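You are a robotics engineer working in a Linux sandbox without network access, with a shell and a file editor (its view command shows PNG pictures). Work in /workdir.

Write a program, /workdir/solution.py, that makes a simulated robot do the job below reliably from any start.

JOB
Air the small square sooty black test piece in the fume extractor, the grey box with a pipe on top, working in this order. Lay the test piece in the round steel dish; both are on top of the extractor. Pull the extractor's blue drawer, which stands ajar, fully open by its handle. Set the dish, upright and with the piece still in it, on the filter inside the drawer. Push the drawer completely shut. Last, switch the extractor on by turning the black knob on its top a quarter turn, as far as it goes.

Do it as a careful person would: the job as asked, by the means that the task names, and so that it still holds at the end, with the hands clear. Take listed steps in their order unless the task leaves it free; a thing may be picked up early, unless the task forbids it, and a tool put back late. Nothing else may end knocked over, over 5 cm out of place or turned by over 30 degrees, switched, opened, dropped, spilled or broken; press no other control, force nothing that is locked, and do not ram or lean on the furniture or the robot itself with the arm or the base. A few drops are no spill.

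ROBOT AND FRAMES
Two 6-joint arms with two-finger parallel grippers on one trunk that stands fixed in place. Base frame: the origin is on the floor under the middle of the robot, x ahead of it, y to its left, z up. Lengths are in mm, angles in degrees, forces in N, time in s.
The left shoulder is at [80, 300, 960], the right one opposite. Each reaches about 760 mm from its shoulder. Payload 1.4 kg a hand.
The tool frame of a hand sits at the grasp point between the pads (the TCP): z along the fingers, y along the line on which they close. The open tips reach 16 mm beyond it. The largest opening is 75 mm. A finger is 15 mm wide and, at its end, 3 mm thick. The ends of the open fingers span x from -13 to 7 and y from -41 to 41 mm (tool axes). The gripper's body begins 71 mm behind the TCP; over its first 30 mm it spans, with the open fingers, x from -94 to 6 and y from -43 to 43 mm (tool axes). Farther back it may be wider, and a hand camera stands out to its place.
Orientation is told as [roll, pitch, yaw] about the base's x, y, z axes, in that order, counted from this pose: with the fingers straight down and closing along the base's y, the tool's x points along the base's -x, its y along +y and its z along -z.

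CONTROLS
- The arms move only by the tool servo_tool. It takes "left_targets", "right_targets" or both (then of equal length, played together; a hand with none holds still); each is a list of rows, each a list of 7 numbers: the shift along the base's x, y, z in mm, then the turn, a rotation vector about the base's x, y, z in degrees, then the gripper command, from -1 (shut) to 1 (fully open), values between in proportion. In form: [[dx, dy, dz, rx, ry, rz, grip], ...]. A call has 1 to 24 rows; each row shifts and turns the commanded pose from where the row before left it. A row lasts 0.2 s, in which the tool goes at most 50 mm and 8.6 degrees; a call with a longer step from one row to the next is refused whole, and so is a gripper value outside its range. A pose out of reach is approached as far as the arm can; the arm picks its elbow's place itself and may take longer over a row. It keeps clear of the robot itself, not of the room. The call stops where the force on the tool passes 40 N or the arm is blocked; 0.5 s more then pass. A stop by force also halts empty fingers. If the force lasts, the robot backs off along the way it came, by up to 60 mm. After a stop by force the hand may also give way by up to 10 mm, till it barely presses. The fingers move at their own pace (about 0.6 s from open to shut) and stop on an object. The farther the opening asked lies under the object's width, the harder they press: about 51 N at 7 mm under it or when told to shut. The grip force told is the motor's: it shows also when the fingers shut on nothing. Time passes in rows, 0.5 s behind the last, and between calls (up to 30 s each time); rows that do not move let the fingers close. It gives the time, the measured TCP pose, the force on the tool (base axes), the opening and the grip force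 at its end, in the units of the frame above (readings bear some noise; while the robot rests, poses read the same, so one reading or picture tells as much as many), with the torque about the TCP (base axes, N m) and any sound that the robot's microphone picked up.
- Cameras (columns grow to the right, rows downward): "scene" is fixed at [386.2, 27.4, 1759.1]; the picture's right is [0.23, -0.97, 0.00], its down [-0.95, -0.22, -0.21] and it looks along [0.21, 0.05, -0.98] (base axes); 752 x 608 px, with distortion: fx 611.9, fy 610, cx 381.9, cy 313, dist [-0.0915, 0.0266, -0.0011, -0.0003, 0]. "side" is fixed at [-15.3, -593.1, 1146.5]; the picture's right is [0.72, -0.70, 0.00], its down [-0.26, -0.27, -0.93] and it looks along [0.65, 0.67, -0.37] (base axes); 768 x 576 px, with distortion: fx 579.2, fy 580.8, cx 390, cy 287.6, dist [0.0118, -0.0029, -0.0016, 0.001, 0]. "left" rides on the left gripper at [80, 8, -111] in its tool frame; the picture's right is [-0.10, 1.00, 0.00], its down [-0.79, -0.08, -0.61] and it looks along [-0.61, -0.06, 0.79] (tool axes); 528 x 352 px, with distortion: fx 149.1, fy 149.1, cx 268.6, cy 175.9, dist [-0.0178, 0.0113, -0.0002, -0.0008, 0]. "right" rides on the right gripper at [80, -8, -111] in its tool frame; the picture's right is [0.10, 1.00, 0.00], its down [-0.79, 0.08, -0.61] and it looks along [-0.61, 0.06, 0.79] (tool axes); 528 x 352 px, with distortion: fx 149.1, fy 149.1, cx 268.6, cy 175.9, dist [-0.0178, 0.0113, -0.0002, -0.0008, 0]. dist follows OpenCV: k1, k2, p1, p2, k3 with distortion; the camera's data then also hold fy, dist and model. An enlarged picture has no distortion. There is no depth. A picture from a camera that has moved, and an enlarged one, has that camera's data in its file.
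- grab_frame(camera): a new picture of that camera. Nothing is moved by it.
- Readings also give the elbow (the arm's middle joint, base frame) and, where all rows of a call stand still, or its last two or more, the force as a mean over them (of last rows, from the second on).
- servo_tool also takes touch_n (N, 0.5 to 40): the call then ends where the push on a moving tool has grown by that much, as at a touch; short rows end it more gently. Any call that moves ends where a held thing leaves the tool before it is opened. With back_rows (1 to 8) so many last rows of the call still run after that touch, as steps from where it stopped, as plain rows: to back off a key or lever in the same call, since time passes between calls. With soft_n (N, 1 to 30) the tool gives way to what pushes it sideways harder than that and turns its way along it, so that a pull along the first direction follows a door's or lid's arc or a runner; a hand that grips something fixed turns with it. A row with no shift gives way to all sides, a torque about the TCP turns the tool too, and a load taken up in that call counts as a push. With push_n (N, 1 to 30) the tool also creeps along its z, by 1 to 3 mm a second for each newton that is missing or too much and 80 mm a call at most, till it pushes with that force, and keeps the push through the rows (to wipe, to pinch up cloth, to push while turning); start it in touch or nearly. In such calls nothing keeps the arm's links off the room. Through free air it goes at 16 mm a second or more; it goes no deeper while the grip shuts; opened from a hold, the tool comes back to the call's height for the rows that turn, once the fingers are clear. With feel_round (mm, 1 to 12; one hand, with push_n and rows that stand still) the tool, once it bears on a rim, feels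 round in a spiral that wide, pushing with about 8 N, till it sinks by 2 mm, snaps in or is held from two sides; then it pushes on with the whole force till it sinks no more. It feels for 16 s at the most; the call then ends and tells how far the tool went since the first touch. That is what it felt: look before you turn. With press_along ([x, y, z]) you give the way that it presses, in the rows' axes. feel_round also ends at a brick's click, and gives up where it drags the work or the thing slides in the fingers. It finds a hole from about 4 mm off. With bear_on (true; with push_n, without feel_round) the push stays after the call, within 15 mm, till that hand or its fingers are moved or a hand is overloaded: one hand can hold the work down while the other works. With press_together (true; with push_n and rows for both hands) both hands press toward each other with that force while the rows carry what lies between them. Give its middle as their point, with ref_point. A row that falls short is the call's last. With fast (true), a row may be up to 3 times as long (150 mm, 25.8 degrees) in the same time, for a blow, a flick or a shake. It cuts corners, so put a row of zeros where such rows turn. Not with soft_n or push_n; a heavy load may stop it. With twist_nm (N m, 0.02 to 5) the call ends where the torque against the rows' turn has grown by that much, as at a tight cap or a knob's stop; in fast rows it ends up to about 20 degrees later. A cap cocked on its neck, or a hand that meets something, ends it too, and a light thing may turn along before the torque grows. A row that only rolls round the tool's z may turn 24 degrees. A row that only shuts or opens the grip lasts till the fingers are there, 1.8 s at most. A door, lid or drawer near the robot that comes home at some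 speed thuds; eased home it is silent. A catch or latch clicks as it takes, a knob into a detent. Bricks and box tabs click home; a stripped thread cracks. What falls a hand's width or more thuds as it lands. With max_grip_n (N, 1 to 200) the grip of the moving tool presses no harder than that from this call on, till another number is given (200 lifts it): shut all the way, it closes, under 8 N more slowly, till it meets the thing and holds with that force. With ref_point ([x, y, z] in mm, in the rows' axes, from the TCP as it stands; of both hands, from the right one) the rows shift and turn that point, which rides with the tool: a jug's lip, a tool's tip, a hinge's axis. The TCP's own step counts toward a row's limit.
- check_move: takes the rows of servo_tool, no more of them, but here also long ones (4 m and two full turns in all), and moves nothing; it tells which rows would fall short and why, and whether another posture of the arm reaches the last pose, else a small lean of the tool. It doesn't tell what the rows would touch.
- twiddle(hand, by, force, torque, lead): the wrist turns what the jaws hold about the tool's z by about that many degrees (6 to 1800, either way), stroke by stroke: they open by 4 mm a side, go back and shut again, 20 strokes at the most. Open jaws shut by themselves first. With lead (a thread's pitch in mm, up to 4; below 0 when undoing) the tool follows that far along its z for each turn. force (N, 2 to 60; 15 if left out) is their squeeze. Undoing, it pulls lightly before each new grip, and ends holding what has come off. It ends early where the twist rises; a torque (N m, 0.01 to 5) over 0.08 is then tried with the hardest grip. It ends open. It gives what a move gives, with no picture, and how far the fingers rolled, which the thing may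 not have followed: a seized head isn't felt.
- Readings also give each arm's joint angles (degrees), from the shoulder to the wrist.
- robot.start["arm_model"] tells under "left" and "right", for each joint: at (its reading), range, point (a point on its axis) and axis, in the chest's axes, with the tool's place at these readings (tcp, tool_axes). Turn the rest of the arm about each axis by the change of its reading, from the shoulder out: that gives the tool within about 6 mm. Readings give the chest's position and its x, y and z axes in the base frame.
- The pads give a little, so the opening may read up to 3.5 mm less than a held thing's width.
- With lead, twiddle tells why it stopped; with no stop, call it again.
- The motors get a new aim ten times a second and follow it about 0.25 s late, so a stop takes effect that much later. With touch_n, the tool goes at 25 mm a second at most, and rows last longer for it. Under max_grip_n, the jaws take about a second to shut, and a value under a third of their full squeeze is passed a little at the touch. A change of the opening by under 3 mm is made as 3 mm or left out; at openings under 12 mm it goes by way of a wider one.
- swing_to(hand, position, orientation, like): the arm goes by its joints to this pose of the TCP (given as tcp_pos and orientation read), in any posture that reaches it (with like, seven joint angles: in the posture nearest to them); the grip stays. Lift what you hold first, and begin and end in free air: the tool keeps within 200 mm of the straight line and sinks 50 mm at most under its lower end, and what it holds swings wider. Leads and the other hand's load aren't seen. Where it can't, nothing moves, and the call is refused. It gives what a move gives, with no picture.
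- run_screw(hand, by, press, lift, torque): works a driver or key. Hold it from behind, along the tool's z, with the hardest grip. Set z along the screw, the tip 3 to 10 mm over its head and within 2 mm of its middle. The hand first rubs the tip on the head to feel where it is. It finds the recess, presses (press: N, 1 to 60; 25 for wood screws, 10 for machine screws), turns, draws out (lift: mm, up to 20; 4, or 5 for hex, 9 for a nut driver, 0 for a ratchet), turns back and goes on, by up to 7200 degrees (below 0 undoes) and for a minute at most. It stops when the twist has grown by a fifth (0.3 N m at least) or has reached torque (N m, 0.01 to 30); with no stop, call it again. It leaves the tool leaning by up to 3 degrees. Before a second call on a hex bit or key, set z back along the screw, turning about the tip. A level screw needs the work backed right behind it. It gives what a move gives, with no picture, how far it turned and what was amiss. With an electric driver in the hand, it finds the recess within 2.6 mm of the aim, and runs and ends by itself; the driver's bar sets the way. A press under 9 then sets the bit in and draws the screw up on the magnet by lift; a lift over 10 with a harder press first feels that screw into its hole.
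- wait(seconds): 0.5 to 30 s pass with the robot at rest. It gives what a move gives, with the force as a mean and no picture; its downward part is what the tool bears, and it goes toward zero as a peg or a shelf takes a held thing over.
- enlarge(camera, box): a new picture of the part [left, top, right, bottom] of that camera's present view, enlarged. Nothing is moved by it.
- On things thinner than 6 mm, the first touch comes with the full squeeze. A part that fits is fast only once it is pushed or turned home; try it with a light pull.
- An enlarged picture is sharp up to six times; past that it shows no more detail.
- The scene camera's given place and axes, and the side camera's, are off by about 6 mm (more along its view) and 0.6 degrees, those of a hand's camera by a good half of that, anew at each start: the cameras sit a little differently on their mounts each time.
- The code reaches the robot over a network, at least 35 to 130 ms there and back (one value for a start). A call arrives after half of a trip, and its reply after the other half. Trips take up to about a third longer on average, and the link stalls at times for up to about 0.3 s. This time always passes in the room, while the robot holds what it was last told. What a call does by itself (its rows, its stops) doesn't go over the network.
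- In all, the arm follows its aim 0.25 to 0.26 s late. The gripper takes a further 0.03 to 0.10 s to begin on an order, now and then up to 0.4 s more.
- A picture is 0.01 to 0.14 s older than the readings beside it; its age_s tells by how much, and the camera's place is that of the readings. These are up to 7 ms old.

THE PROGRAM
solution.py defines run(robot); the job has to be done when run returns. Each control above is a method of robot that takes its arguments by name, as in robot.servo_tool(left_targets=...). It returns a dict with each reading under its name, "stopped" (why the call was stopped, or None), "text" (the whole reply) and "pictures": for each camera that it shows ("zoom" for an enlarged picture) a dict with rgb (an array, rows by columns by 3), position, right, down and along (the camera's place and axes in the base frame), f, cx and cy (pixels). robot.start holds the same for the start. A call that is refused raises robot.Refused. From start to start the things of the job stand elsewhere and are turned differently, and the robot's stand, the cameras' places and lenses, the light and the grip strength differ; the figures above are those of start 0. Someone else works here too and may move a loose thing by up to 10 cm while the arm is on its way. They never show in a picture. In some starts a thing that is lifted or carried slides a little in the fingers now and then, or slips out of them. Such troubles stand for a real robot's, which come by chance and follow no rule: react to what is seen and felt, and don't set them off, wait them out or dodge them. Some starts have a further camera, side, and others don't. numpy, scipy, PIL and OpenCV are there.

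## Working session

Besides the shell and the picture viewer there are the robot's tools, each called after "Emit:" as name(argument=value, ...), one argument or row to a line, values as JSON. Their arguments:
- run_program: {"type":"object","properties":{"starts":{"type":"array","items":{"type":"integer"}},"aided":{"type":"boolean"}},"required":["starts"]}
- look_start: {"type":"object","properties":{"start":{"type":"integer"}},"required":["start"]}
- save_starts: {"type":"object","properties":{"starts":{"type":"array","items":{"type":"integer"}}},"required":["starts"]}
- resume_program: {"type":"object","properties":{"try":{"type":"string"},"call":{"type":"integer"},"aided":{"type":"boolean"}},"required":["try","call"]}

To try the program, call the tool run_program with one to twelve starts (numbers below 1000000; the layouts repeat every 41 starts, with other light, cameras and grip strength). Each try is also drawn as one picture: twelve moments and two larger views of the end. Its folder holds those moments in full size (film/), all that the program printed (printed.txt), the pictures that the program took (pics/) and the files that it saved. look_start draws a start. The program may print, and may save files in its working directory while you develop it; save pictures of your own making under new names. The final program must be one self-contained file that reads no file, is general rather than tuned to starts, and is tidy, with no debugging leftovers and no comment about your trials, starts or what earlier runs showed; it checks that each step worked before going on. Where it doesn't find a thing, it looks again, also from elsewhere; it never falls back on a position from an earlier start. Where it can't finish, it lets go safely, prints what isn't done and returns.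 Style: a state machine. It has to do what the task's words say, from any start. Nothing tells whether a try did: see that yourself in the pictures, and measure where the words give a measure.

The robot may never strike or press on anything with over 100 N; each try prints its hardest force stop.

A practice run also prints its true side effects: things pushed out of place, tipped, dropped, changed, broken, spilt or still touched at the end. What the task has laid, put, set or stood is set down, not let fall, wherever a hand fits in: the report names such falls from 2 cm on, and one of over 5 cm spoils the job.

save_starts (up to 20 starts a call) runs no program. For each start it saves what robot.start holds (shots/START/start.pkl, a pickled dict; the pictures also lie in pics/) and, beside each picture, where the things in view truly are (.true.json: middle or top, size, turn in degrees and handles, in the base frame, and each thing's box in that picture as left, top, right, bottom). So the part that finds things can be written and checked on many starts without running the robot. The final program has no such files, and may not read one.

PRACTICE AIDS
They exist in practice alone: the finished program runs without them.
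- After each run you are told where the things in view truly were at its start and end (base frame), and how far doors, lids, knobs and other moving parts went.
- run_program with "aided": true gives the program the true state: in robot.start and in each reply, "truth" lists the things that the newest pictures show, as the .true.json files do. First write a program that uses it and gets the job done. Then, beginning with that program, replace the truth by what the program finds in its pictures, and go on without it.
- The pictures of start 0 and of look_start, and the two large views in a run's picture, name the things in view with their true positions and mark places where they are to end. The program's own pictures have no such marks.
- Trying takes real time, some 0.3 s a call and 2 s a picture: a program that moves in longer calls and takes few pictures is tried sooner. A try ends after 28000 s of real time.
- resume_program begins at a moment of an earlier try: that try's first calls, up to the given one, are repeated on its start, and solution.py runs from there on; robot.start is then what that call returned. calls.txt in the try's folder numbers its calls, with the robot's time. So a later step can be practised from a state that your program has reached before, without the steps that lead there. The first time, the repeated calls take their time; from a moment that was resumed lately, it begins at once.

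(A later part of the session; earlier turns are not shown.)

Emit:
run_program(
  starts=[224,225,226,227,228,229,230,231,232,233,234,235],
)

```text
start 224: the program ran to its end; ended at 308 s after 146 calls; force stops 0; side effects: none; picture: runs/048_start224/film.png
truly, at the start (base frame, mm): sooty test piece middle [738.0, 171.0, 804.0], turned 66.0 degrees; steel parts dish middle [566.0, 56.0, 821.0], turned 91.0 degrees; filter drawer middle [511.0, -68.0, 607.0], slid to 60.0 (shut 0.0, open 300.0); used filter middle [587.0, 7.0, 584.0], turned -45.0 degrees; extractor switch middle [481.0, 85.0, 811.0], turned to 0.0 degrees (shut 0.0, open 90.0); fire extinguisher middle [119.0, -615.0, 809.0], turned -135.0 degrees
truly, at the end (base frame, mm): sooty test piece middle [634.0, 41.0, 623.0], turned 26.0 degrees; steel parts dish middle [634.0, 48.0, 626.0], turned 51.0 degrees; filter drawer middle [554.0, -26.0, 607.0], slid to -0.0 (shut 0.0, open 300.0); used filter middle [629.0, 49.0, 584.0], turned -45.0 degrees; extractor switch middle [481.0, 85.0, 811.0], turned to 89.9 degrees (shut 0.0, open 90.0); fire extinguisher middle [119.0, -615.0, 809.0], turned -135.0 degrees
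truly, parts that move: filter drawer slides from 0 (shut) to 300 (open) mm: 60 at the start, -0 to 300 on the way, -0 at the end; extractor switch turns from 0 (shut) to 90 (open) degrees: 0 at the start, 0 to 90 on the way, 89.9 at the end
The job is done.

start 225: the program ran to its end; ended at 380 s after 183 calls; force stops 0; side effects: none; picture: runs/048_start225/film.png
truly, at the start (base frame, mm): sooty test piece middle [727.0, 160.0, 804.0], turned 129.0 degrees; steel parts dish middle [562.0, 62.0, 821.0], turned 147.0 degrees; filter drawer middle [511.0, -68.0, 607.0], slid to 60.0 (shut 0.0, open 300.0); used filter middle [587.0, 7.0, 584.0], turned -45.0 degrees; extractor switch middle [481.0, 85.0, 811.0], turned to 0.0 degrees (shut 0.0, open 90.0); fire extinguisher middle [119.0, -615.0, 809.0], turned -135.0 degrees
truly, at the end (base frame, mm): sooty test piece middle [637.0, 39.0, 623.0], turned 123.0 degrees; steel parts dish middle [635.0, 44.0, 626.0], turned 114.0 degrees; filter drawer middle [554.0, -26.0, 607.0], slid to -0.0 (shut 0.0, open 300.0); used filter middle [629.0, 49.0, 584.0], turned -45.0 degrees; extractor switch middle [481.0, 85.0, 811.0], turned to 90.0 degrees (shut 0.0, open 90.0); fire extinguisher middle [119.0, -615.0, 809.0], turned -135.0 degrees
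truly, parts that move: filter drawer slides from 0 (shut) to 300 (open) mm: 60 at the start, -0 to 300 on the way, -0 at the end; extractor switch turns from 0 (shut) to 90 (open) degrees: 0 at the start, 0 to 90 on the way, 90 at the end
The job is done.

start 226: the program ran to its end; ended at 295 s after 142 calls; force stops 0; side effects: none; picture: runs/048_start226/film.png
truly, at the start (base frame, mm): sooty test piece middle [678.0, 230.0, 804.0], turned 71.0 degrees; steel parts dish middle [525.0, 144.0, 821.0], turned -115.0 degrees; filter drawer middle [441.0, -68.0, 607.0], slid to 60.0 (shut 0.0, open 300.0); used filter middle [516.0, 7.0, 584.0], turned -45.0 degrees; extractor switch middle [410.0, 85.0, 811.0], turned to 0.0 degrees (shut 0.0, open 90.0)
truly, at the end (base frame, mm): filter drawer middle [483.0, -26.0, 607.0], slid to -0.0 (shut 0.0, open 300.0); used filter middle [559.0, 49.0, 584.0], turned -45.0 degrees; extractor switch middle [411.0, 85.0, 811.0], turned to 90.0 degrees (shut 0.0, open 90.0)
truly, parts that move: filter drawer slides from 0 (shut) to 300 (open) mm: 60 at the start, -0 to 300 on the way, -0 at the end; extractor switch turns from 0 (shut) to 90 (open) degrees: 0 at the start, 0 to 90 on the way, 90 at the end
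The job is done.

start 227: the program ran to its end; ended at 372 s after 169 calls; force stops 0; side effects: none; picture: runs/048_start227/film.png
truly, at the start (base frame, mm): sooty test piece middle [427.0, 693.0, 804.0], turned 90.0 degrees; steel parts dish middle [424.0, 505.0, 821.0], turned -64.0 degrees; filter drawer middle [460.0, 413.0, 607.0], slid to 60.0 (shut 0.0, open 300.0); used filter middle [460.0, 520.0, 584.0], turned 0.0 degrees; extractor switch middle [330.0, 500.0, 811.0], turned to 0.0 degrees (shut 0.0, open 90.0); fire extinguisher middle [569.0, -251.0, 809.0], turned -90.0 degrees
truly, at the end (base frame, mm): sooty test piece middle [466.0, 573.0, 623.0], turned 57.0 degrees; steel parts dish middle [468.0, 576.0, 626.0], turned -36.0 degrees; filter drawer middle [460.0, 473.0, 607.0], slid to -0.0 (shut 0.0, open 300.0); extractor switch middle [330.0, 500.0, 811.0], turned to 90.0 degrees (shut 0.0, open 90.0); fire extinguisher middle [569.0, -251.0, 809.0], turned -90.0 degrees
truly, parts that move: filter drawer slides from 0 (shut) to 300 (open) mm: 60 at the start, -0 to 300 on the way, -0 at the end; extractor switch turns from 0 (shut) to 90 (open) degrees: 0 at the start, 0 to 90 on the way, 90 at the end
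TAKE_PIECE: the left arm was stopped: stopped in row 10 (left hand): the held thing left the tool; the commanded pose is now the measured one
The job is done.

start 228: the program ran to its end; ended at 302 s after 147 calls; force stops 0; side effects: none; picture: runs/048_start228/film.png
truly, at the start (base frame, mm): sooty test piece middle [670.0, 317.0, 804.0], turned -21.0 degrees; steel parts dish middle [696.0, 105.0, 821.0], turned 60.0 degrees; filter drawer middle [511.0, -68.0, 607.0], slid to 60.0 (shut 0.0, open 300.0); used filter middle [587.0, 7.0, 584.0], turned -45.0 degrees; extractor switch middle [481.0, 85.0, 811.0], turned to 0.0 degrees (shut 0.0, open 90.0); fire extinguisher middle [119.0, -615.0, 809.0], turned -135.0 degrees
truly, at the end (base frame, mm): sooty test piece middle [632.0, 46.0, 623.0], turned 12.0 degrees; steel parts dish middle [631.0, 48.0, 626.0], turned 87.0 degrees; filter drawer middle [554.0, -26.0, 607.0], slid to -0.0 (shut 0.0, open 300.0); used filter middle [629.0, 49.0, 584.0], turned -45.0 degrees; extractor switch middle [481.0, 85.0, 811.0], turned to 90.0 degrees (shut 0.0, open 90.0); fire extinguisher middle [119.0, -615.0, 809.0], turned -135.0 degrees
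truly, parts that move: filter drawer slides from 0 (shut) to 300 (open) mm: 60 at the start, -0 to 300 on the way, -0 at the end; extractor switch turns from 0 (shut) to 90 (open) degrees: 0 at the start, 0 to 90 on the way, 90 at the end
The job is done.

start 229: the program ran to its end; ended at 334 s after 147 calls; force stops 0; side effects: none; picture: runs/048_start229/film.png
truly, at the start (base frame, mm): sooty test piece middle [297.0, 698.0, 804.0], turned 44.0 degrees; steel parts dish middle [435.0, 526.0, 821.0], turned -45.0 degrees; filter drawer middle [460.0, 413.0, 607.0], slid to 60.0 (shut 0.0, open 300.0); used filter middle [460.0, 520.0, 584.0], turned 0.0 degrees; extractor switch middle [330.0, 500.0, 811.0], turned to 0.0 degrees (shut 0.0, open 90.0); fire extinguisher middle [569.0, -251.0, 809.0], turned -90.0 degrees
truly, at the end (base frame, mm): sooty test piece middle [464.0, 579.0, 623.0], turned -34.0 degrees; steel parts dish middle [466.0, 577.0, 626.0], turned -108.0 degrees; filter drawer middle [460.0, 473.0, 607.0], slid to -0.0 (shut 0.0, open 300.0); used filter middle [460.0, 580.0, 584.0], turned 0.0 degrees; extractor switch middle [330.0, 500.0, 811.0], turned to 90.0 degrees (shut 0.0, open 90.0); fire extinguisher middle [569.0, -251.0, 809.0], turned -90.0 degrees
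truly, parts that move: filter drawer slides from 0 (shut) to 300 (open) mm: 60 at the start, -0 to 300 on the way, -0 at the end; extractor switch turns from 0 (shut) to 90 (open) degrees: 0 at the start, 0 to 90 on the way, 90 at the end
The job is done.

start 230: the program ran to its end; ended at 303 s after 139 calls; force stops 0; side effects: none; picture: runs/048_start230/film.png
truly, at the start (base frame, mm): sooty test piece middle [722.0, 312.0, 804.0], turned 176.0 degrees; steel parts dish middle [621.0, 206.0, 821.0], turned -123.0 degrees; filter drawer middle [547.0, -33.0, 607.0], slid to 60.0 (shut 0.0, open 300.0); used filter middle [622.0, 42.0, 584.0], turned -45.0 degrees; extractor switch middle [516.0, 121.0, 811.0], turned to 0.0 degrees (shut 0.0, open 90.0); fire extinguisher middle [154.0, -580.0, 809.0], turned -135.0 degrees
truly, at the end (base frame, mm): sooty test piece middle [668.0, 75.0, 623.0], turned 111.0 degrees; steel parts dish middle [665.0, 84.0, 626.0], turned 178.0 degrees; filter drawer middle [589.0, 9.0, 607.0], slid to -0.0 (shut 0.0, open 300.0); used filter middle [665.0, 85.0, 584.0], turned -45.0 degrees; extractor switch middle [517.0, 120.0, 811.0], turned to 90.0 degrees (shut 0.0, open 90.0); fire extinguisher middle [154.0, -580.0, 809.0], turned -135.0 degrees
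truly, parts that move: filter drawer slides from 0 (shut) to 300 (open) mm: 60 at the start, -0 to 300 on the way, -0 at the end; extractor switch turns from 0 (shut) to 90 (open) degrees: 0 at the start, 0 to 90 on the way, 90 at the end
The job is done.

start 231: the program ran to its end; ended at 303 s after 139 calls; force stops 0; side effects: none; picture: runs/048_start231/film.png
truly, at the start (base frame, mm): sooty test piece middle [745.0, 213.0, 804.0], turned -10.0 degrees; steel parts dish middle [554.0, 74.0, 821.0], turned 65.0 degrees; filter drawer middle [511.0, -68.0, 607.0], slid to 60.0 (shut 0.0, open 300.0); used filter middle [587.0, 7.0, 584.0], turned -45.0 degrees; extractor switch middle [481.0, 85.0, 811.0], turned to -0.0 degrees (shut 0.0, open 90.0); fire extinguisher middle [119.0, -615.0, 809.0], turned -135.0 degrees
truly, at the end (base frame, mm): sooty test piece middle [638.0, 38.0, 623.0], turned -69.0 degrees; steel parts dish middle [632.0, 50.0, 626.0], turned 20.0 degrees; filter drawer middle [554.0, -26.0, 607.0], slid to 0.0 (shut 0.0, open 300.0); used filter middle [629.0, 49.0, 584.0], turned -45.0 degrees; extractor switch middle [481.0, 85.0, 811.0], turned to 90.0 degrees (shut 0.0, open 90.0); fire extinguisher middle [119.0, -615.0, 809.0], turned -135.0 degrees
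truly, parts that move: filter drawer slides from 0 (shut) to 300 (open) mm: 60 at the start, -0 to 300 on the way, 0 at the end; extractor switch turns from 0 (shut) to 90 (open) degrees: -0 at the start, -0 to 90 on the way, 90 at the end
The job is done.

start 232: the program ran to its end; ended at 286 s after 139 calls; force stops 0; side effects: none; picture: runs/048_start232/film.png
truly, at the start (base frame, mm): sooty test piece middle [711.0, 327.0, 804.0], turned -124.0 degrees; steel parts dish middle [672.0, 100.0, 821.0], turned 129.0 degrees; filter drawer middle [547.0, -33.0, 607.0], slid to 60.0 (shut 0.0, open 300.0); used filter middle [622.0, 42.0, 584.0], turned -45.0 degrees; extractor switch middle [516.0, 121.0, 811.0], turned to 0.0 degrees (shut 0.0, open 90.0); fire extinguisher middle [154.0, -580.0, 809.0], turned -135.0 degrees
truly, at the end (base frame, mm): filter drawer middle [589.0, 9.0, 607.0], slid to -0.0 (shut 0.0, open 300.0); used filter middle [665.0, 85.0, 584.0], turned -45.0 degrees; extractor switch middle [517.0, 120.0, 811.0], turned to 90.0 degrees (shut 0.0, open 90.0); fire extinguisher middle [154.0, -580.0, 809.0], turned -135.0 degrees
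truly, parts that move: filter drawer slides from 0 (shut) to 300 (open) mm: 60 at the start, -0 to 300 on the way, -0 at the end; extractor switch turns from 0 (shut) to 90 (open) degrees: 0 at the start, 0 to 90 on the way, 90 at the end
The job is done.

start 233: the program ran to its end; ended at 294 s after 135 calls; force stops 0; side effects: none; picture: runs/048_start233/film.png
truly, at the start (base frame, mm): sooty test piece middle [768.0, 214.0, 804.0], turned -13.0 degrees; steel parts dish middle [674.0, 33.0, 821.0], turned -72.0 degrees; filter drawer middle [582.0, -68.0, 607.0], slid to 60.0 (shut 0.0, open 300.0); used filter middle [658.0, 7.0, 584.0], turned -45.0 degrees; extractor switch middle [552.0, 85.0, 811.0], turned to 0.0 degrees (shut 0.0, open 90.0); fire extinguisher middle [190.0, -615.0, 809.0], turned -135.0 degrees
truly, at the end (base frame, mm): sooty test piece middle [710.0, 39.0, 623.0], turned -11.0 degrees; steel parts dish middle [706.0, 40.0, 626.0], turned -59.0 degrees; filter drawer middle [625.0, -26.0, 607.0], slid to -0.0 (shut 0.0, open 300.0); used filter middle [700.0, 49.0, 584.0], turned -45.0 degrees; extractor switch middle [552.0, 85.0, 811.0], turned to 90.0 degrees (shut 0.0, open 90.0); fire extinguisher middle [190.0, -615.0, 809.0], turned -135.0 degrees
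truly, parts that move: filter drawer slides from 0 (shut) to 300 (open) mm: 60 at the start, -0 to 300 on the way, -0 at the end; extractor switch turns from 0 (shut) to 90 (open) degrees: 0 at the start, 0 to 90 on the way, 90 at the end
The job is done.

start 234: the program ran to its end; ended at 304 s after 140 calls; force stops 0; side effects: none; picture: runs/048_start234/film.png
truly, at the start (base frame, mm): sooty test piece middle [764.0, 384.0, 804.0], turned -124.0 degrees; steel parts dish middle [626.0, 113.0, 821.0], turned 46.0 degrees; filter drawer middle [582.0, 2.0, 607.0], slid to 60.0 (shut 0.0, open 300.0); used filter middle [658.0, 78.0, 584.0], turned -45.0 degrees; extractor switch middle [552.0, 156.0, 811.0], turned to 0.0 degrees (shut 0.0, open 90.0); fire extinguisher middle [190.0, -544.0, 809.0], turned -135.0 degrees
truly, at the end (base frame, mm): sooty test piece middle [718.0, 96.0, 623.0], turned -117.0 degrees; steel parts dish middle [703.0, 119.0, 626.0], turned 39.0 degrees; filter drawer middle [625.0, 45.0, 607.0], slid to -0.0 (shut 0.0, open 300.0); used filter middle [700.0, 120.0, 584.0], turned -45.0 degrees; extractor switch middle [552.0, 156.0, 811.0], turned to 90.0 degrees (shut 0.0, open 90.0); fire extinguisher middle [190.0, -544.0, 809.0], turned -135.0 degrees
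truly, parts that move: filter drawer slides from 0 (shut) to 300 (open) mm: 60 at the start, -0 to 300 on the way, -0 at the end; extractor switch turns from 0 (shut) to 90 (open) degrees: 0 at the start, 0 to 90 on the way, 90 at the end
The job is done.

start 235: the program ran to its end; ended at 395 s after 179 calls; force stops 0; side effects: none; picture: runs/048_start235/film.png
truly, at the start (base frame, mm): sooty test piece middle [791.0, 228.0, 804.0], turned -130.0 degrees; steel parts dish middle [640.0, 166.0, 821.0], turned 28.0 degrees; filter drawer middle [582.0, -68.0, 607.0], slid to 60.0 (shut 0.0, open 300.0); used filter middle [658.0, 7.0, 584.0], turned -45.0 degrees; extractor switch middle [552.0, 85.0, 811.0], turned to 0.0 degrees (shut 0.0, open 90.0); fire extinguisher middle [190.0, -615.0, 809.0], turned -135.0 degrees
truly, at the end (base frame, mm): sooty test piece middle [709.0, 45.0, 623.0], turned -120.0 degrees; steel parts dish middle [708.0, 45.0, 626.0], turned 10.0 degrees; filter drawer middle [625.0, -26.0, 607.0], slid to -0.0 (shut 0.0, open 300.0); used filter middle [700.0, 49.0, 584.0], turned -45.0 degrees; extractor switch middle [552.0, 85.0, 811.0], turned to 90.0 degrees (shut 0.0, open 90.0); fire extinguisher middle [190.0, -615.0, 809.0], turned -135.0 degrees
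truly, parts that move: filter drawer slides from 0 (shut) to 300 (open) mm: 60 at the start, -0 to 300 on the way, -0 at the end; extractor switch turns from 0 (shut) to 90 (open) degrees: 0 at the start, 0 to 90 on the way, 90 at the end
The job is done.
```

Emit:
run_program(
  starts=[236,237,238,239,240,241,242,243,244,245,246,247],
)

```text
start 236: the program ran to its end; ended at 320 s after 142 calls; force stops 0; side effects: none; picture: runs/049_start236/film.png
truly, at the start (base frame, mm): sooty test piece middle [694.0, 224.0, 804.0], turned -61.0 degrees; steel parts dish middle [543.0, 20.0, 821.0], turned 80.0 degrees; filter drawer middle [441.0, -68.0, 607.0], slid to 60.0 (shut 0.0, open 300.0); used filter middle [516.0, 7.0, 584.0], turned -45.0 degrees; extractor switch middle [410.0, 85.0, 811.0], turned to 0.0 degrees (shut 0.0, open 90.0)
truly, at the end (base frame, mm): sooty test piece middle [570.0, 35.0, 623.0], turned -127.0 degrees; steel parts dish middle [569.0, 37.0, 626.0], turned 94.0 degrees; filter drawer middle [483.0, -26.0, 607.0], slid to -0.0 (shut 0.0, open 300.0); used filter middle [559.0, 49.0, 584.0], turned -45.0 degrees; extractor switch middle [411.0, 85.0, 811.0], turned to 90.0 degrees (shut 0.0, open 90.0)
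truly, parts that move: filter drawer slides from 0 (shut) to 300 (open) mm: 60 at the start, -0 to 300 on the way, -0 at the end; extractor switch turns from 0 (shut) to 90 (open) degrees: 0 at the start, 0 to 90 on the way, 90 at the end
The job is done.

start 237: the program ran to its end; ended at 324 s after 152 calls; force stops 0; side effects: none; picture: runs/049_start237/film.png
truly, at the start (base frame, mm): sooty test piece middle [768.0, 276.0, 804.0], turned 9.0 degrees; steel parts dish middle [672.0, 23.0, 821.0], turned -49.0 degrees; filter drawer middle [617.0, -104.0, 607.0], slid to 60.0 (shut 0.0, open 300.0); used filter middle [693.0, -28.0, 584.0], turned -45.0 degrees; extractor switch middle [587.0, 50.0, 811.0], turned to 0.0 degrees (shut 0.0, open 90.0); fire extinguisher middle [225.0, -650.0, 809.0], turned -135.0 degrees
truly, at the end (base frame, mm): sooty test piece middle [743.0, 13.0, 623.0], turned -38.0 degrees; steel parts dish middle [740.0, 15.0, 626.0], turned -62.0 degrees; filter drawer middle [660.0, -61.0, 607.0], slid to -0.0 (shut 0.0, open 300.0); used filter middle [735.0, 14.0, 584.0], turned -45.0 degrees; extractor switch middle [587.0, 50.0, 811.0], turned to 89.5 degrees (shut 0.0, open 90.0); fire extinguisher middle [225.0, -650.0, 809.0], turned -135.0 degrees
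truly, parts that move: filter drawer slides from 0 (shut) to 300 (open) mm: 60 at the start, -0 to 300 on the way, -0 at the end; extractor switch turns from 0 (shut) to 90 (open) degrees: 0 at the start, 0 to 90 on the way, 89.5 at the end
The job is done.

start 238: the program ran to its end; ended at 308 s after 146 calls; force stops 0; side effects: none; picture: runs/049_start238/film.png
truly, at the start (base frame, mm): sooty test piece middle [721.0, 282.0, 804.0], turned -169.0 degrees; steel parts dish middle [656.0, 83.0, 821.0], turned -72.0 degrees; filter drawer middle [511.0, -68.0, 607.0], slid to 60.0 (shut 0.0, open 300.0); used filter middle [587.0, 7.0, 584.0], turned -45.0 degrees; extractor switch middle [481.0, 85.0, 811.0], turned to 0.0 degrees (shut 0.0, open 90.0)
truly, at the end (base frame, mm): sooty test piece middle [650.0, 50.0, 623.0], turned -172.0 degrees; steel parts dish middle [637.0, 47.0, 626.0], turned -45.0 degrees; filter drawer middle [554.0, -26.0, 607.0], slid to -0.0 (shut 0.0, open 300.0); used filter middle [629.0, 49.0, 584.0], turned -45.0 degrees; extractor switch middle [481.0, 85.0, 811.0], turned to 90.0 degrees (shut 0.0, open 90.0); fire extinguisher middle [119.0, -615.0, 809.0], turned -135.0 degrees
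truly, parts that move: filter drawer slides from 0 (shut) to 300 (open) mm: 60 at the start, -0 to 300 on the way, -0 at the end; extractor switch turns from 0 (shut) to 90 (open) degrees: 0 at the start, 0 to 90 on the way, 90 at the end
The job is done.

start 239: the program ran to its end; ended at 303 s after 140 calls; force stops 0; side effects: none; picture: runs/049_start239/film.png
truly, at the start (base frame, mm): sooty test piece middle [643.0, 215.0, 804.0], turned -27.0 degrees; steel parts dish middle [585.0, 54.0, 821.0], turned -148.0 degrees; filter drawer middle [441.0, -68.0, 607.0], slid to 60.0 (shut 0.0, open 300.0); used filter middle [516.0, 7.0, 584.0], turned -45.0 degrees; extractor switch middle [410.0, 85.0, 811.0], turned to 0.0 degrees (shut 0.0, open 90.0)
truly, at the end (base frame, mm): sooty test piece middle [563.0, 40.0, 623.0], turned -26.0 degrees; steel parts dish middle [562.0, 41.0, 626.0], turned -149.0 degrees; filter drawer middle [483.0, -26.0, 607.0], slid to -0.0 (shut 0.0, open 300.0); used filter middle [559.0, 49.0, 584.0], turned -45.0 degrees; extractor switch middle [411.0, 85.0, 811.0], turned to 90.0 degrees (shut 0.0, open 90.0)
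truly, parts that move: filter drawer slides from 0 (shut) to 300 (open) mm: 60 at the start, -0 to 300 on the way, -0 at the end; extractor switch turns from 0 (shut) to 90 (open) degrees: 0 at the start, 0 to 90 on the way, 90 at the end
The job is done.

start 240: the program ran to its end; ended at 357 s after 164 calls; force stops 0; side effects: none; picture: runs/049_start240/film.png
truly, at the start (base frame, mm): sooty test piece middle [770.0, 197.0, 804.0], turned 66.0 degrees; steel parts dish middle [641.0, 100.0, 821.0], turned -98.0 degrees; filter drawer middle [547.0, -33.0, 607.0], slid to 60.0 (shut 0.0, open 300.0); used filter middle [622.0, 42.0, 584.0], turned -45.0 degrees; extractor switch middle [516.0, 121.0, 811.0], turned to 0.0 degrees (shut 0.0, open 90.0); fire extinguisher middle [154.0, -580.0, 809.0], turned -135.0 degrees
truly, at the end (base frame, mm): sooty test piece middle [674.0, 79.0, 623.0], turned 63.0 degrees; steel parts dish middle [667.0, 83.0, 626.0], turned -103.0 degrees; filter drawer middle [589.0, 9.0, 607.0], slid to -0.0 (shut 0.0, open 300.0); used filter middle [665.0, 85.0, 584.0], turned -45.0 degrees; extractor switch middle [517.0, 120.0, 811.0], turned to 90.0 degrees (shut 0.0, open 90.0); fire extinguisher middle [154.0, -580.0, 809.0], turned -135.0 degrees
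truly, parts that move: filter drawer slides from 0 (shut) to 300 (open) mm: 60 at the start, -0 to 300 on the way, -0 at the end; extractor switch turns from 0 (shut) to 90 (open) degrees: 0 at the start, 0 to 90 on the way, 90 at the end
The job is done.

start 241: the program ran to its end; ended at 318 s after 140 calls; force stops 0; side effects: none; picture: runs/049_start241/film.png
truly, at the start (base frame, mm): sooty test piece middle [726.0, 322.0, 804.0], turned 4.0 degrees; steel parts dish middle [662.0, 105.0, 821.0], turned 121.0 degrees; filter drawer middle [582.0, -68.0, 607.0], slid to 60.0 (shut 0.0, open 300.0); used filter middle [658.0, 7.0, 584.0], turned -45.0 degrees; extractor switch middle [552.0, 85.0, 811.0], turned to 0.0 degrees (shut 0.0, open 90.0); fire extinguisher middle [190.0, -615.0, 809.0], turned -135.0 degrees
truly, at the end (base frame, mm): sooty test piece middle [713.0, 39.0, 623.0], turned -35.0 degrees; steel parts dish middle [710.0, 41.0, 626.0], turned 105.0 degrees; filter drawer middle [625.0, -26.0, 607.0], slid to -0.0 (shut 0.0, open 300.0); used filter middle [700.0, 49.0, 584.0], turned -45.0 degrees; extractor switch middle [552.0, 85.0, 811.0], turned to 90.0 degrees (shut 0.0, open 90.0); fire extinguisher middle [190.0, -615.0, 809.0], turned -135.0 degrees
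truly, parts that move: filter drawer slides from 0 (shut) to 300 (open) mm: 60 at the start, -0 to 300 on the way, -0 at the end; extractor switch turns from 0 (shut) to 90 (open) degrees: 0 at the start, 0 to 90 on the way, 90 at the end
The job is done.

start 242: the program ran to its end; ended at 404 s after 187 calls; force stops 0; side effects: none; picture: runs/049_start242/film.png
truly, at the start (base frame, mm): sooty test piece middle [767.0, 169.0, 804.0], turned 142.0 degrees; steel parts dish middle [628.0, 40.0, 821.0], turned -72.0 degrees; filter drawer middle [547.0, -104.0, 607.0], slid to 60.0 (shut 0.0, open 300.0); used filter middle [622.0, -28.0, 584.0], turned -45.0 degrees; extractor switch middle [516.0, 50.0, 811.0], turned to 0.0 degrees (shut 0.0, open 90.0); fire extinguisher middle [154.0, -650.0, 809.0], turned -135.0 degrees
truly, at the end (base frame, mm): filter drawer middle [589.0, -61.0, 607.0], slid to -0.0 (shut 0.0, open 300.0); used filter middle [665.0, 14.0, 584.0], turned -45.0 degrees; extractor switch middle [517.0, 49.0, 811.0], turned to 90.0 degrees (shut 0.0, open 90.0)
truly, parts that move: filter drawer slides from 0 (shut) to 300 (open) mm: 60 at the start, -0 to 300 on the way, -0 at the end; extractor switch turns from 0 (shut) to 90 (open) degrees: 0 at the start, 0 to 90 on the way, 90 at the end
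The job is done.

start 243: the program ran to its end; ended at 301 s after 141 calls; force stops 0; side effects: none; picture: runs/049_start243/film.png
truly, at the start (base frame, mm): sooty test piece middle [676.0, 266.0, 804.0], turned 112.0 degrees; steel parts dish middle [708.0, 21.0, 821.0], turned -164.0 degrees; filter drawer middle [582.0, -68.0, 607.0], slid to 60.0 (shut 0.0, open 300.0); used filter middle [658.0, 7.0, 584.0], turned -45.0 degrees; extractor switch middle [552.0, 85.0, 811.0], turned to 0.0 degrees (shut 0.0, open 90.0); fire extinguisher middle [190.0, -615.0, 809.0], turned -135.0 degrees
truly, at the end (base frame, mm): sooty test piece middle [713.0, 42.0, 623.0], turned 62.0 degrees; steel parts dish middle [703.0, 44.0, 626.0], turned -148.0 degrees; filter drawer middle [625.0, -26.0, 607.0], slid to -0.0 (shut 0.0, open 300.0); used filter middle [700.0, 49.0, 584.0], turned -45.0 degrees; extractor switch middle [552.0, 85.0, 811.0], turned to 90.0 degrees (shut 0.0, open 90.0); fire extinguisher middle [190.0, -615.0, 809.0], turned -135.0 degrees
truly, parts that move: filter drawer slides from 0 (shut) to 300 (open) mm: 60 at the start, -0 to 300 on the way, -0 at the end; extractor switch turns from 0 (shut) to 90 (open) degrees: 0 at the start, 0 to 90 on the way, 90 at the end
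The job is done.

start 244: the program ran to its end; ended at 322 s after 146 calls; force stops 0; side effects: none; picture: runs/049_start244/film.png
truly, at the start (base frame, mm): sooty test piece middle [716.0, 206.0, 804.0], turned -110.0 degrees; steel parts dish middle [608.0, 21.0, 821.0], turned -41.0 degrees; filter drawer middle [511.0, -68.0, 607.0], slid to 60.0 (shut 0.0, open 300.0); used filter middle [587.0, 7.0, 584.0], turned -45.0 degrees; extractor switch middle [481.0, 85.0, 811.0], turned to 0.0 degrees (shut 0.0, open 90.0); fire extinguisher middle [119.0, -615.0, 809.0], turned -135.0 degrees
truly, at the end (base frame, mm): sooty test piece middle [634.0, 46.0, 623.0], turned -123.0 degrees; steel parts dish middle [634.0, 46.0, 626.0], turned -28.0 degrees; filter drawer middle [554.0, -26.0, 607.0], slid to 0.0 (shut 0.0, open 300.0); used filter middle [629.0, 49.0, 584.0], turned -45.0 degrees; extractor switch middle [481.0, 85.0, 811.0], turned to 90.0 degrees (shut 0.0, open 90.0); fire extinguisher middle [119.0, -615.0, 809.0], turned -135.0 degrees
truly, parts that move: filter drawer slides from 0 (shut) to 300 (open) mm: 60 at the start, -0 to 300 on the way, 0 at the end; extractor switch turns from 0 (shut) to 90 (open) degrees: 0 at the start, 0 to 90 on the way, 90 at the end
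The job is done.

start 245: the program ran to its end; ended at 312 s after 142 calls; force stops 0; side effects: none; picture: runs/049_start245/film.png
truly, at the start (base frame, mm): sooty test piece middle [743.0, 292.0, 804.0], turned -68.0 degrees; steel parts dish middle [631.0, 49.0, 821.0], turned -159.0 degrees; filter drawer middle [582.0, -68.0, 607.0], slid to 60.0 (shut 0.0, open 300.0); used filter middle [658.0, 7.0, 584.0], turned -45.0 degrees; extractor switch middle [552.0, 85.0, 811.0], turned to 0.0 degrees (shut 0.0, open 90.0); fire extinguisher middle [190.0, -615.0, 809.0], turned -135.0 degrees
truly, at the end (base frame, mm): sooty test piece middle [705.0, 45.0, 623.0], turned -142.0 degrees; steel parts dish middle [700.0, 54.0, 626.0], turned 173.0 degrees; filter drawer middle [625.0, -26.0, 607.0], slid to -0.0 (shut 0.0, open 300.0); used filter middle [700.0, 49.0, 584.0], turned -45.0 degrees; extractor switch middle [552.0, 85.0, 811.0], turned to 89.3 degrees (shut 0.0, open 90.0); fire extinguisher middle [190.0, -615.0, 809.0], turned -135.0 degrees
truly, parts that move: filter drawer slides from 0 (shut) to 300 (open) mm: 60 at the start, -0 to 300 on the way, -0 at the end; extractor switch turns from 0 (shut) to 90 (open) degrees: 0 at the start, 0 to 90 on the way, 89.3 at the end
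The job is done.

start 246: the program ran to its end; ended at 310 s after 141 calls; force stops 0; side effects: none; picture: runs/049_start246/film.png
truly, at the start (base frame, mm): sooty test piece middle [761.0, 263.0, 804.0], turned -6.0 degrees; steel parts dish middle [655.0, 67.0, 821.0], turned -40.0 degrees; filter drawer middle [617.0, -33.0, 607.0], slid to 60.0 (shut 0.0, open 300.0); used filter middle [693.0, 42.0, 584.0], turned -45.0 degrees; extractor switch middle [587.0, 121.0, 811.0], turned to 0.0 degrees (shut 0.0, open 90.0); fire extinguisher middle [225.0, -580.0, 809.0], turned -135.0 degrees
truly, at the end (base frame, mm): sooty test piece middle [748.0, 75.0, 623.0], turned -5.0 degrees; steel parts dish middle [741.0, 77.0, 626.0], turned -23.0 degrees; filter drawer middle [660.0, 9.0, 607.0], slid to -0.0 (shut 0.0, open 300.0); used filter middle [735.0, 85.0, 584.0], turned -45.0 degrees; extractor switch middle [587.0, 120.0, 811.0], turned to 89.6 degrees (shut 0.0, open 90.0); fire extinguisher middle [225.0, -580.0, 809.0], turned -135.0 degrees
truly, parts that move: filter drawer slides from 0 (shut) to 300 (open) mm: 60 at the start, -0 to 300 on the way, -0 at the end; extractor switch turns from 0 (shut) to 90 (open) degrees: 0 at the start, 0 to 90 on the way, 89.6 at the end
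The job is done.

start 247: the program ran to its end; ended at 343 s after 164 calls; force stops 0; side effects: none; picture: runs/049_start247/film.png
truly, at the start (base frame, mm): sooty test piece middle [767.0, 267.0, 804.0], turned 170.0 degrees; steel parts dish middle [658.0, 168.0, 821.0], turned -69.0 degrees; filter drawer middle [582.0, -68.0, 607.0], slid to 60.0 (shut 0.0, open 300.0); used filter middle [658.0, 7.0, 584.0], turned -45.0 degrees; extractor switch middle [552.0, 85.0, 811.0], turned to 0.0 degrees (shut 0.0, open 90.0); fire extinguisher middle [190.0, -615.0, 809.0], turned -135.0 degrees
truly, at the end (base frame, mm): filter drawer middle [625.0, -26.0, 607.0], slid to -0.0 (shut 0.0, open 300.0); extractor switch middle [552.0, 85.0, 811.0], turned to 90.0 degrees (shut 0.0, open 90.0); fire extinguisher middle [190.0, -615.0, 809.0], turned -135.0 degrees
truly, parts that move: filter drawer slides from 0 (shut) to 300 (open) mm: 60 at the start, -0 to 300 on the way, -0 at the end; extractor switch turns from 0 (shut) to 90 (open) degrees: 0 at the start, 0 to 90 on the way, 90 at the end
The job is done.
```

Emit:
run_program(
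  starts=[248,249,250,251,252,253,254,255,256,257,258,259],
)

```text
start 248: the program ran to its end; ended at 304 s after 140 calls; force stops 0; side effects: none; picture: runs/050_start248/film.png
truly, at the start (base frame, mm): sooty test piece middle [761.0, 320.0, 804.0], turned 97.0 degrees; steel parts dish middle [660.0, 168.0, 821.0], turned -68.0 degrees; filter drawer middle [582.0, -68.0, 607.0], slid to 60.0 (shut 0.0, open 300.0); used filter middle [658.0, 7.0, 584.0], turned -45.0 degrees; extractor switch middle [552.0, 85.0, 811.0], turned to 0.0 degrees (shut 0.0, open 90.0)
truly, at the end (base frame, mm): sooty test piece middle [703.0, 49.0, 623.0], turned 48.0 degrees; steel parts dish middle [703.0, 49.0, 626.0], turned -97.0 degrees; filter drawer middle [625.0, -26.0, 607.0], slid to -0.0 (shut 0.0, open 300.0); used filter middle [700.0, 49.0, 584.0], turned -45.0 degrees; extractor switch middle [552.0, 85.0, 811.0], turned to 90.0 degrees (shut 0.0, open 90.0); fire extinguisher middle [190.0, -615.0, 809.0], turned -135.0 degrees
truly, parts that move: filter drawer slides from 0 (shut) to 300 (open) mm: 60 at the start, -0 to 300 on the way, -0 at the end; extractor switch turns from 0 (shut) to 90 (open) degrees: 0 at the start, 0 to 90 on the way, 90 at the end
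The job is done.

start 249: the program ran to its end; ended at 296 s after 140 calls; force stops 0; side effects: none; picture: runs/050_start249/film.png
truly, at the start (base frame, mm): sooty test piece middle [610.0, 287.0, 804.0], turned -32.0 degrees; steel parts dish middle [602.0, 87.0, 821.0], turned 63.0 degrees; filter drawer middle [441.0, -68.0, 607.0], slid to 60.0 (shut 0.0, open 300.0); used filter middle [516.0, 7.0, 584.0], turned -45.0 degrees; extractor switch middle [410.0, 85.0, 811.0], turned to 0.0 degrees (shut 0.0, open 90.0)
truly, at the end (base frame, mm): filter drawer middle [483.0, -26.0, 607.0], slid to -0.0 (shut 0.0, open 300.0); used filter middle [559.0, 49.0, 584.0], turned -45.0 degrees; extractor switch middle [411.0, 85.0, 811.0], turned to 90.0 degrees (shut 0.0, open 90.0)
truly, parts that move: filter drawer slides from 0 (shut) to 300 (open) mm: 60 at the start, -0 to 300 on the way, -0 at the end; extractor switch turns from 0 (shut) to 90 (open) degrees: 0 at the start, 0 to 90 on the way, 90 at the end
The job is done.

start 250: the program ran to its end; ended at 301 s after 138 calls; force stops 0; side effects: none; picture: runs/050_start250/film.png
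truly, at the start (base frame, mm): sooty test piece middle [673.0, 221.0, 804.0], turned -91.0 degrees; steel parts dish middle [626.0, 59.0, 821.0], turned 130.0 degrees; filter drawer middle [511.0, -68.0, 607.0], slid to 60.0 (shut 0.0, open 300.0); used filter middle [587.0, 7.0, 584.0], turned -45.0 degrees; extractor switch middle [481.0, 85.0, 811.0], turned to 0.0 degrees (shut 0.0, open 90.0)
truly, at the end (base frame, mm): sooty test piece middle [638.0, 39.0, 623.0], turned -101.0 degrees; steel parts dish middle [634.0, 41.0, 626.0], turned 142.0 degrees; filter drawer middle [554.0, -26.0, 607.0], slid to -0.0 (shut 0.0, open 300.0); used filter middle [629.0, 49.0, 584.0], turned -45.0 degrees; extractor switch middle [481.0, 85.0, 811.0], turned to 90.0 degrees (shut 0.0, open 90.0); fire extinguisher middle [119.0, -615.0, 809.0], turned -135.0 degrees
truly, parts that move: filter drawer slides from 0 (shut) to 300 (open) mm: 60 at the start, -0 to 300 on the way, -0 at the end; extractor switch turns from 0 (shut) to 90 (open) degrees: 0 at the start, 0 to 90 on the way, 90 at the end
The job is done.

start 251: the program ran to its end; ended at 305 s after 145 calls; force stops 0; side effects: none; picture: runs/050_start251/film.png
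truly, at the start (base frame, mm): sooty test piece middle [725.0, 185.0, 804.0], turned -89.0 degrees; steel parts dish middle [642.0, 64.0, 821.0], turned 137.0 degrees; filter drawer middle [511.0, -68.0, 607.0], slid to 60.0 (shut 0.0, open 300.0); used filter middle [587.0, 7.0, 584.0], turned -45.0 degrees; extractor switch middle [481.0, 85.0, 811.0], turned to 0.0 degrees (shut 0.0, open 90.0); fire extinguisher middle [119.0, -615.0, 809.0], turned -135.0 degrees
truly, at the end (base frame, mm): sooty test piece middle [660.0, 32.0, 623.0], turned -118.0 degrees; steel parts dish middle [633.0, 47.0, 626.0], turned 126.0 degrees; filter drawer middle [554.0, -26.0, 607.0], slid to -0.0 (shut 0.0, open 300.0); used filter middle [629.0, 49.0, 584.0], turned -45.0 degrees; extractor switch middle [481.0, 85.0, 811.0], turned to 90.0 degrees (shut 0.0, open 90.0); fire extinguisher middle [119.0, -615.0, 809.0], turned -135.0 degrees
truly, parts that move: filter drawer slides from 0 (shut) to 300 (open) mm: 60 at the start, -0 to 300 on the way, -0 at the end; extractor switch turns from 0 (shut) to 90 (open) degrees: 0 at the start, 0 to 90 on the way, 90 at the end
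The job is done.

start 252: the program ran to its end; ended at 361 s after 170 calls; force stops 0; side effects: none; picture: runs/050_start252/film.png
truly, at the start (base frame, mm): sooty test piece middle [781.0, 247.0, 804.0], turned -122.0 degrees; steel parts dish middle [652.0, 173.0, 821.0], turned 112.0 degrees; filter drawer middle [617.0, -33.0, 607.0], slid to 60.0 (shut 0.0, open 300.0); used filter middle [693.0, 42.0, 584.0], turned -45.0 degrees; extractor switch middle [587.0, 121.0, 811.0], turned to 0.0 degrees (shut 0.0, open 90.0); fire extinguisher middle [225.0, -580.0, 809.0], turned -135.0 degrees
truly, at the end (base frame, mm): sooty test piece middle [734.0, 83.0, 623.0], turned -118.0 degrees; steel parts dish middle [734.0, 82.0, 626.0], turned 97.0 degrees; filter drawer middle [660.0, 9.0, 607.0], slid to 0.1 (shut 0.0, open 300.0); extractor switch middle [587.0, 120.0, 811.0], turned to 90.0 degrees (shut 0.0, open 90.0); fire extinguisher middle [225.0, -580.0, 809.0], turned -135.0 degrees
truly, parts that move: filter drawer slides from 0 (shut) to 300 (open) mm: 60 at the start, -0 to 300 on the way, 0.1 at the end; extractor switch turns from 0 (shut) to 90 (open) degrees: 0 at the start, 0 to 90 on the way, 90 at the end
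The job is done.

start 253: the program ran to its end; ended at 353 s after 163 calls; force stops 0; side effects: none; picture: runs/050_start253/film.png
truly, at the start (base frame, mm): sooty test piece middle [653.0, 251.0, 804.0], turned -158.0 degrees; steel parts dish middle [682.0, 83.0, 821.0], turned 120.0 degrees; filter drawer middle [582.0, -68.0, 607.0], slid to 60.0 (shut 0.0, open 300.0); used filter middle [658.0, 7.0, 584.0], turned -45.0 degrees; extractor switch middle [552.0, 85.0, 811.0], turned to 0.0 degrees (shut 0.0, open 90.0); fire extinguisher middle [190.0, -615.0, 809.0], turned -135.0 degrees
truly, at the end (base frame, mm): sooty test piece middle [715.0, 46.0, 623.0], turned 172.0 degrees; steel parts dish middle [701.0, 48.0, 626.0], turned 132.0 degrees; filter drawer middle [625.0, -26.0, 607.0], slid to -0.0 (shut 0.0, open 300.0); used filter middle [700.0, 49.0, 584.0], turned -45.0 degrees; extractor switch middle [552.0, 85.0, 811.0], turned to 90.0 degrees (shut 0.0, open 90.0); fire extinguisher middle [190.0, -615.0, 809.0], turned -135.0 degrees
truly, parts that move: filter drawer slides from 0 (shut) to 300 (open) mm: 60 at the start, -0 to 300 on the way, -0 at the end; extractor switch turns from 0 (shut) to 90 (open) degrees: 0 at the start, 0 to 90 on the way, 90 at the end
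LAY_PIECE: the left arm was stopped: stopped in row 5 (left hand): the held thing left the tool; the commanded pose is now the measured one
The job is done.

start 254: the program ran to its end; ended at 308 s after 138 calls; force stops 0; side effects: none; picture: runs/050_start254/film.png
truly, at the start (base frame, mm): sooty test piece middle [679.0, 243.0, 804.0], turned 74.0 degrees; steel parts dish middle [591.0, 47.0, 821.0], turned 97.0 degrees; filter drawer middle [547.0, -104.0, 607.0], slid to 60.0 (shut 0.0, open 300.0); used filter middle [622.0, -28.0, 584.0], turned -45.0 degrees; extractor switch middle [516.0, 50.0, 811.0], turned to 0.0 degrees (shut 0.0, open 90.0); fire extinguisher middle [154.0, -650.0, 809.0], turned -135.0 degrees
truly, at the end (base frame, mm): sooty test piece middle [674.0, 0.0, 623.0], turned 59.0 degrees; steel parts dish middle [669.0, 5.0, 626.0], turned 89.0 degrees; filter drawer middle [589.0, -61.0, 607.0], slid to -0.0 (shut 0.0, open 300.0); used filter middle [665.0, 14.0, 584.0], turned -45.0 degrees; extractor switch middle [517.0, 50.0, 811.0], turned to 89.7 degrees (shut 0.0, open 90.0)
truly, parts that move: filter drawer slides from 0 (shut) to 300 (open) mm: 60 at the start, -0 to 300 on the way, -0 at the end; extractor switch turns from 0 (shut) to 90 (open) degrees: 0 at the start, 0 to 90 on the way, 89.7 at the end
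The job is done.

start 255: the program ran to its end; ended at 304 s after 146 calls; force stops 0; side effects: none; picture: runs/050_start255/film.png
truly, at the start (base frame, mm): sooty test piece middle [713.0, 315.0, 804.0], turned -43.0 degrees; steel parts dish middle [706.0, 72.0, 821.0], turned 136.0 degrees; filter drawer middle [582.0, -68.0, 607.0], slid to 60.0 (shut 0.0, open 300.0); used filter middle [658.0, 7.0, 584.0], turned -45.0 degrees; extractor switch middle [552.0, 85.0, 811.0], turned to 0.0 degrees (shut 0.0, open 90.0); fire extinguisher middle [190.0, -615.0, 809.0], turned -135.0 degrees
truly, at the end (base frame, mm): sooty test piece middle [708.0, 43.0, 623.0], turned -4.0 degrees; steel parts dish middle [707.0, 43.0, 626.0], turned 149.0 degrees; filter drawer middle [625.0, -26.0, 607.0], slid to -0.0 (shut 0.0, open 300.0); used filter middle [700.0, 49.0, 584.0], turned -45.0 degrees; extractor switch middle [552.0, 85.0, 811.0], turned to 90.0 degrees (shut 0.0, open 90.0); fire extinguisher middle [190.0, -615.0, 809.0], turned -135.0 degrees
truly, parts that move: filter drawer slides from 0 (shut) to 300 (open) mm: 60 at the start, -0 to 300 on the way, -0 at the end; extractor switch turns from 0 (shut) to 90 (open) degrees: 0 at the start, 0 to 90 on the way, 90 at the end
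The job is done.

start 256: the program ran to its end; ended at 364 s after 168 calls; force stops 0; side effects: none; picture: runs/050_start256/film.png
truly, at the start (base frame, mm): sooty test piece middle [786.0, 261.0, 804.0], turned -169.0 degrees; steel parts dish middle [700.0, 99.0, 821.0], turned -46.0 degrees; filter drawer middle [617.0, -33.0, 607.0], slid to 60.0 (shut 0.0, open 300.0); used filter middle [693.0, 42.0, 584.0], turned -45.0 degrees; extractor switch middle [587.0, 121.0, 811.0], turned to 0.0 degrees (shut 0.0, open 90.0); fire extinguisher middle [225.0, -580.0, 809.0], turned -135.0 degrees
truly, at the end (base frame, mm): sooty test piece middle [744.0, 76.0, 623.0], turned 149.0 degrees; steel parts dish middle [742.0, 78.0, 626.0], turned -60.0 degrees; filter drawer middle [660.0, 9.0, 607.0], slid to -0.0 (shut 0.0, open 300.0); used filter middle [735.0, 85.0, 584.0], turned -45.0 degrees; extractor switch middle [587.0, 120.0, 811.0], turned to 90.0 degrees (shut 0.0, open 90.0); fire extinguisher middle [225.0, -580.0, 809.0], turned -135.0 degrees
truly, parts that move: filter drawer slides from 0 (shut) to 300 (open) mm: 60 at the start, -0 to 300 on the way, -0 at the end; extractor switch turns from 0 (shut) to 90 (open) degrees: 0 at the start, 0 to 90 on the way, 90 at the end
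The job is done.

start 257: the program ran to its end; ended at 307 s after 139 calls; force stops 0; side effects: none; picture: runs/050_start257/film.png
truly, at the start (base frame, mm): sooty test piece middle [647.0, 235.0, 804.0], turned 140.0 degrees; steel parts dish middle [683.0, 21.0, 821.0], turned 99.0 degrees; filter drawer middle [582.0, -68.0, 607.0], slid to 60.0 (shut 0.0, open 300.0); used filter middle [658.0, 7.0, 584.0], turned -45.0 degrees; extractor switch middle [552.0, 85.0, 811.0], turned to 0.0 degrees (shut 0.0, open 90.0); fire extinguisher middle [190.0, -615.0, 809.0], turned -135.0 degrees
truly, at the end (base frame, mm): sooty test piece middle [714.0, 40.0, 623.0], turned -180.0 degrees; steel parts dish middle [709.0, 44.0, 626.0], turned 125.0 degrees; filter drawer middle [625.0, -26.0, 607.0], slid to -0.0 (shut 0.0, open 300.0); extractor switch middle [552.0, 85.0, 811.0], turned to 90.0 degrees (shut 0.0, open 90.0); fire extinguisher middle [190.0, -615.0, 809.0], turned -135.0 degrees
truly, parts that move: filter drawer slides from 0 (shut) to 300 (open) mm: 60 at the start, -0 to 300 on the way, -0 at the end; extractor switch turns from 0 (shut) to 90 (open) degrees: 0 at the start, 0 to 90 on the way, 90 at the end
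The job is done.

start 258: the program ran to its end; ended at 307 s after 142 calls; force stops 0; side effects: none; picture: runs/050_start258/film.png
truly, at the start (base frame, mm): sooty test piece middle [767.0, 263.0, 804.0], turned -176.0 degrees; steel parts dish middle [638.0, 83.0, 821.0], turned -110.0 degrees; filter drawer middle [547.0, -33.0, 607.0], slid to 60.0 (shut 0.0, open 300.0); used filter middle [622.0, 42.0, 584.0], turned -45.0 degrees; extractor switch middle [516.0, 121.0, 811.0], turned to 0.0 degrees (shut 0.0, open 90.0); fire extinguisher middle [154.0, -580.0, 809.0], turned -135.0 degrees
truly, at the end (base frame, mm): sooty test piece middle [673.0, 79.0, 623.0], turned 154.0 degrees; steel parts dish middle [672.0, 80.0, 626.0], turned -114.0 degrees; filter drawer middle [589.0, 9.0, 607.0], slid to -0.0 (shut 0.0, open 300.0); used filter middle [665.0, 85.0, 584.0], turned -45.0 degrees; extractor switch middle [517.0, 120.0, 811.0], turned to 90.0 degrees (shut 0.0, open 90.0); fire extinguisher middle [154.0, -580.0, 809.0], turned -135.0 degrees
truly, parts that move: filter drawer slides from 0 (shut) to 300 (open) mm: 60 at the start, -0 to 300 on the way, -0 at the end; extractor switch turns from 0 (shut) to 90 (open) degrees: 0 at the start, 0 to 90 on the way, 90 at the end
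The job is done.

start 259: the program ran to its end; ended at 307 s after 141 calls; force stops 0; side effects: none; picture: runs/050_start259/film.png
truly, at the start (base frame, mm): sooty test piece middle [682.0, 231.0, 804.0], turned 35.0 degrees; steel parts dish middle [610.0, 99.0, 821.0], turned -132.0 degrees; filter drawer middle [441.0, -68.0, 607.0], slid to 60.0 (shut 0.0, open 300.0); used filter middle [516.0, 7.0, 584.0], turned -45.0 degrees; extractor switch middle [410.0, 85.0, 811.0], turned to 0.0 degrees (shut 0.0, open 90.0)
truly, at the end (base frame, mm): sooty test piece middle [569.0, 38.0, 623.0], turned 54.0 degrees; steel parts dish middle [566.0, 42.0, 626.0], turned -149.0 degrees; filter drawer middle [483.0, -26.0, 607.0], slid to -0.0 (shut 0.0, open 300.0); used filter middle [559.0, 49.0, 584.0], turned -45.0 degrees; extractor switch middle [411.0, 85.0, 811.0], turned to 90.0 degrees (shut 0.0, open 90.0)
truly, parts that move: filter drawer slides from 0 (shut) to 300 (open) mm: 60 at the start, -0 to 300 on the way, -0 at the end; extractor switch turns from 0 (shut) to 90 (open) degrees: 0 at the start, 0 to 90 on the way, 90 at the end
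The job is done.
```

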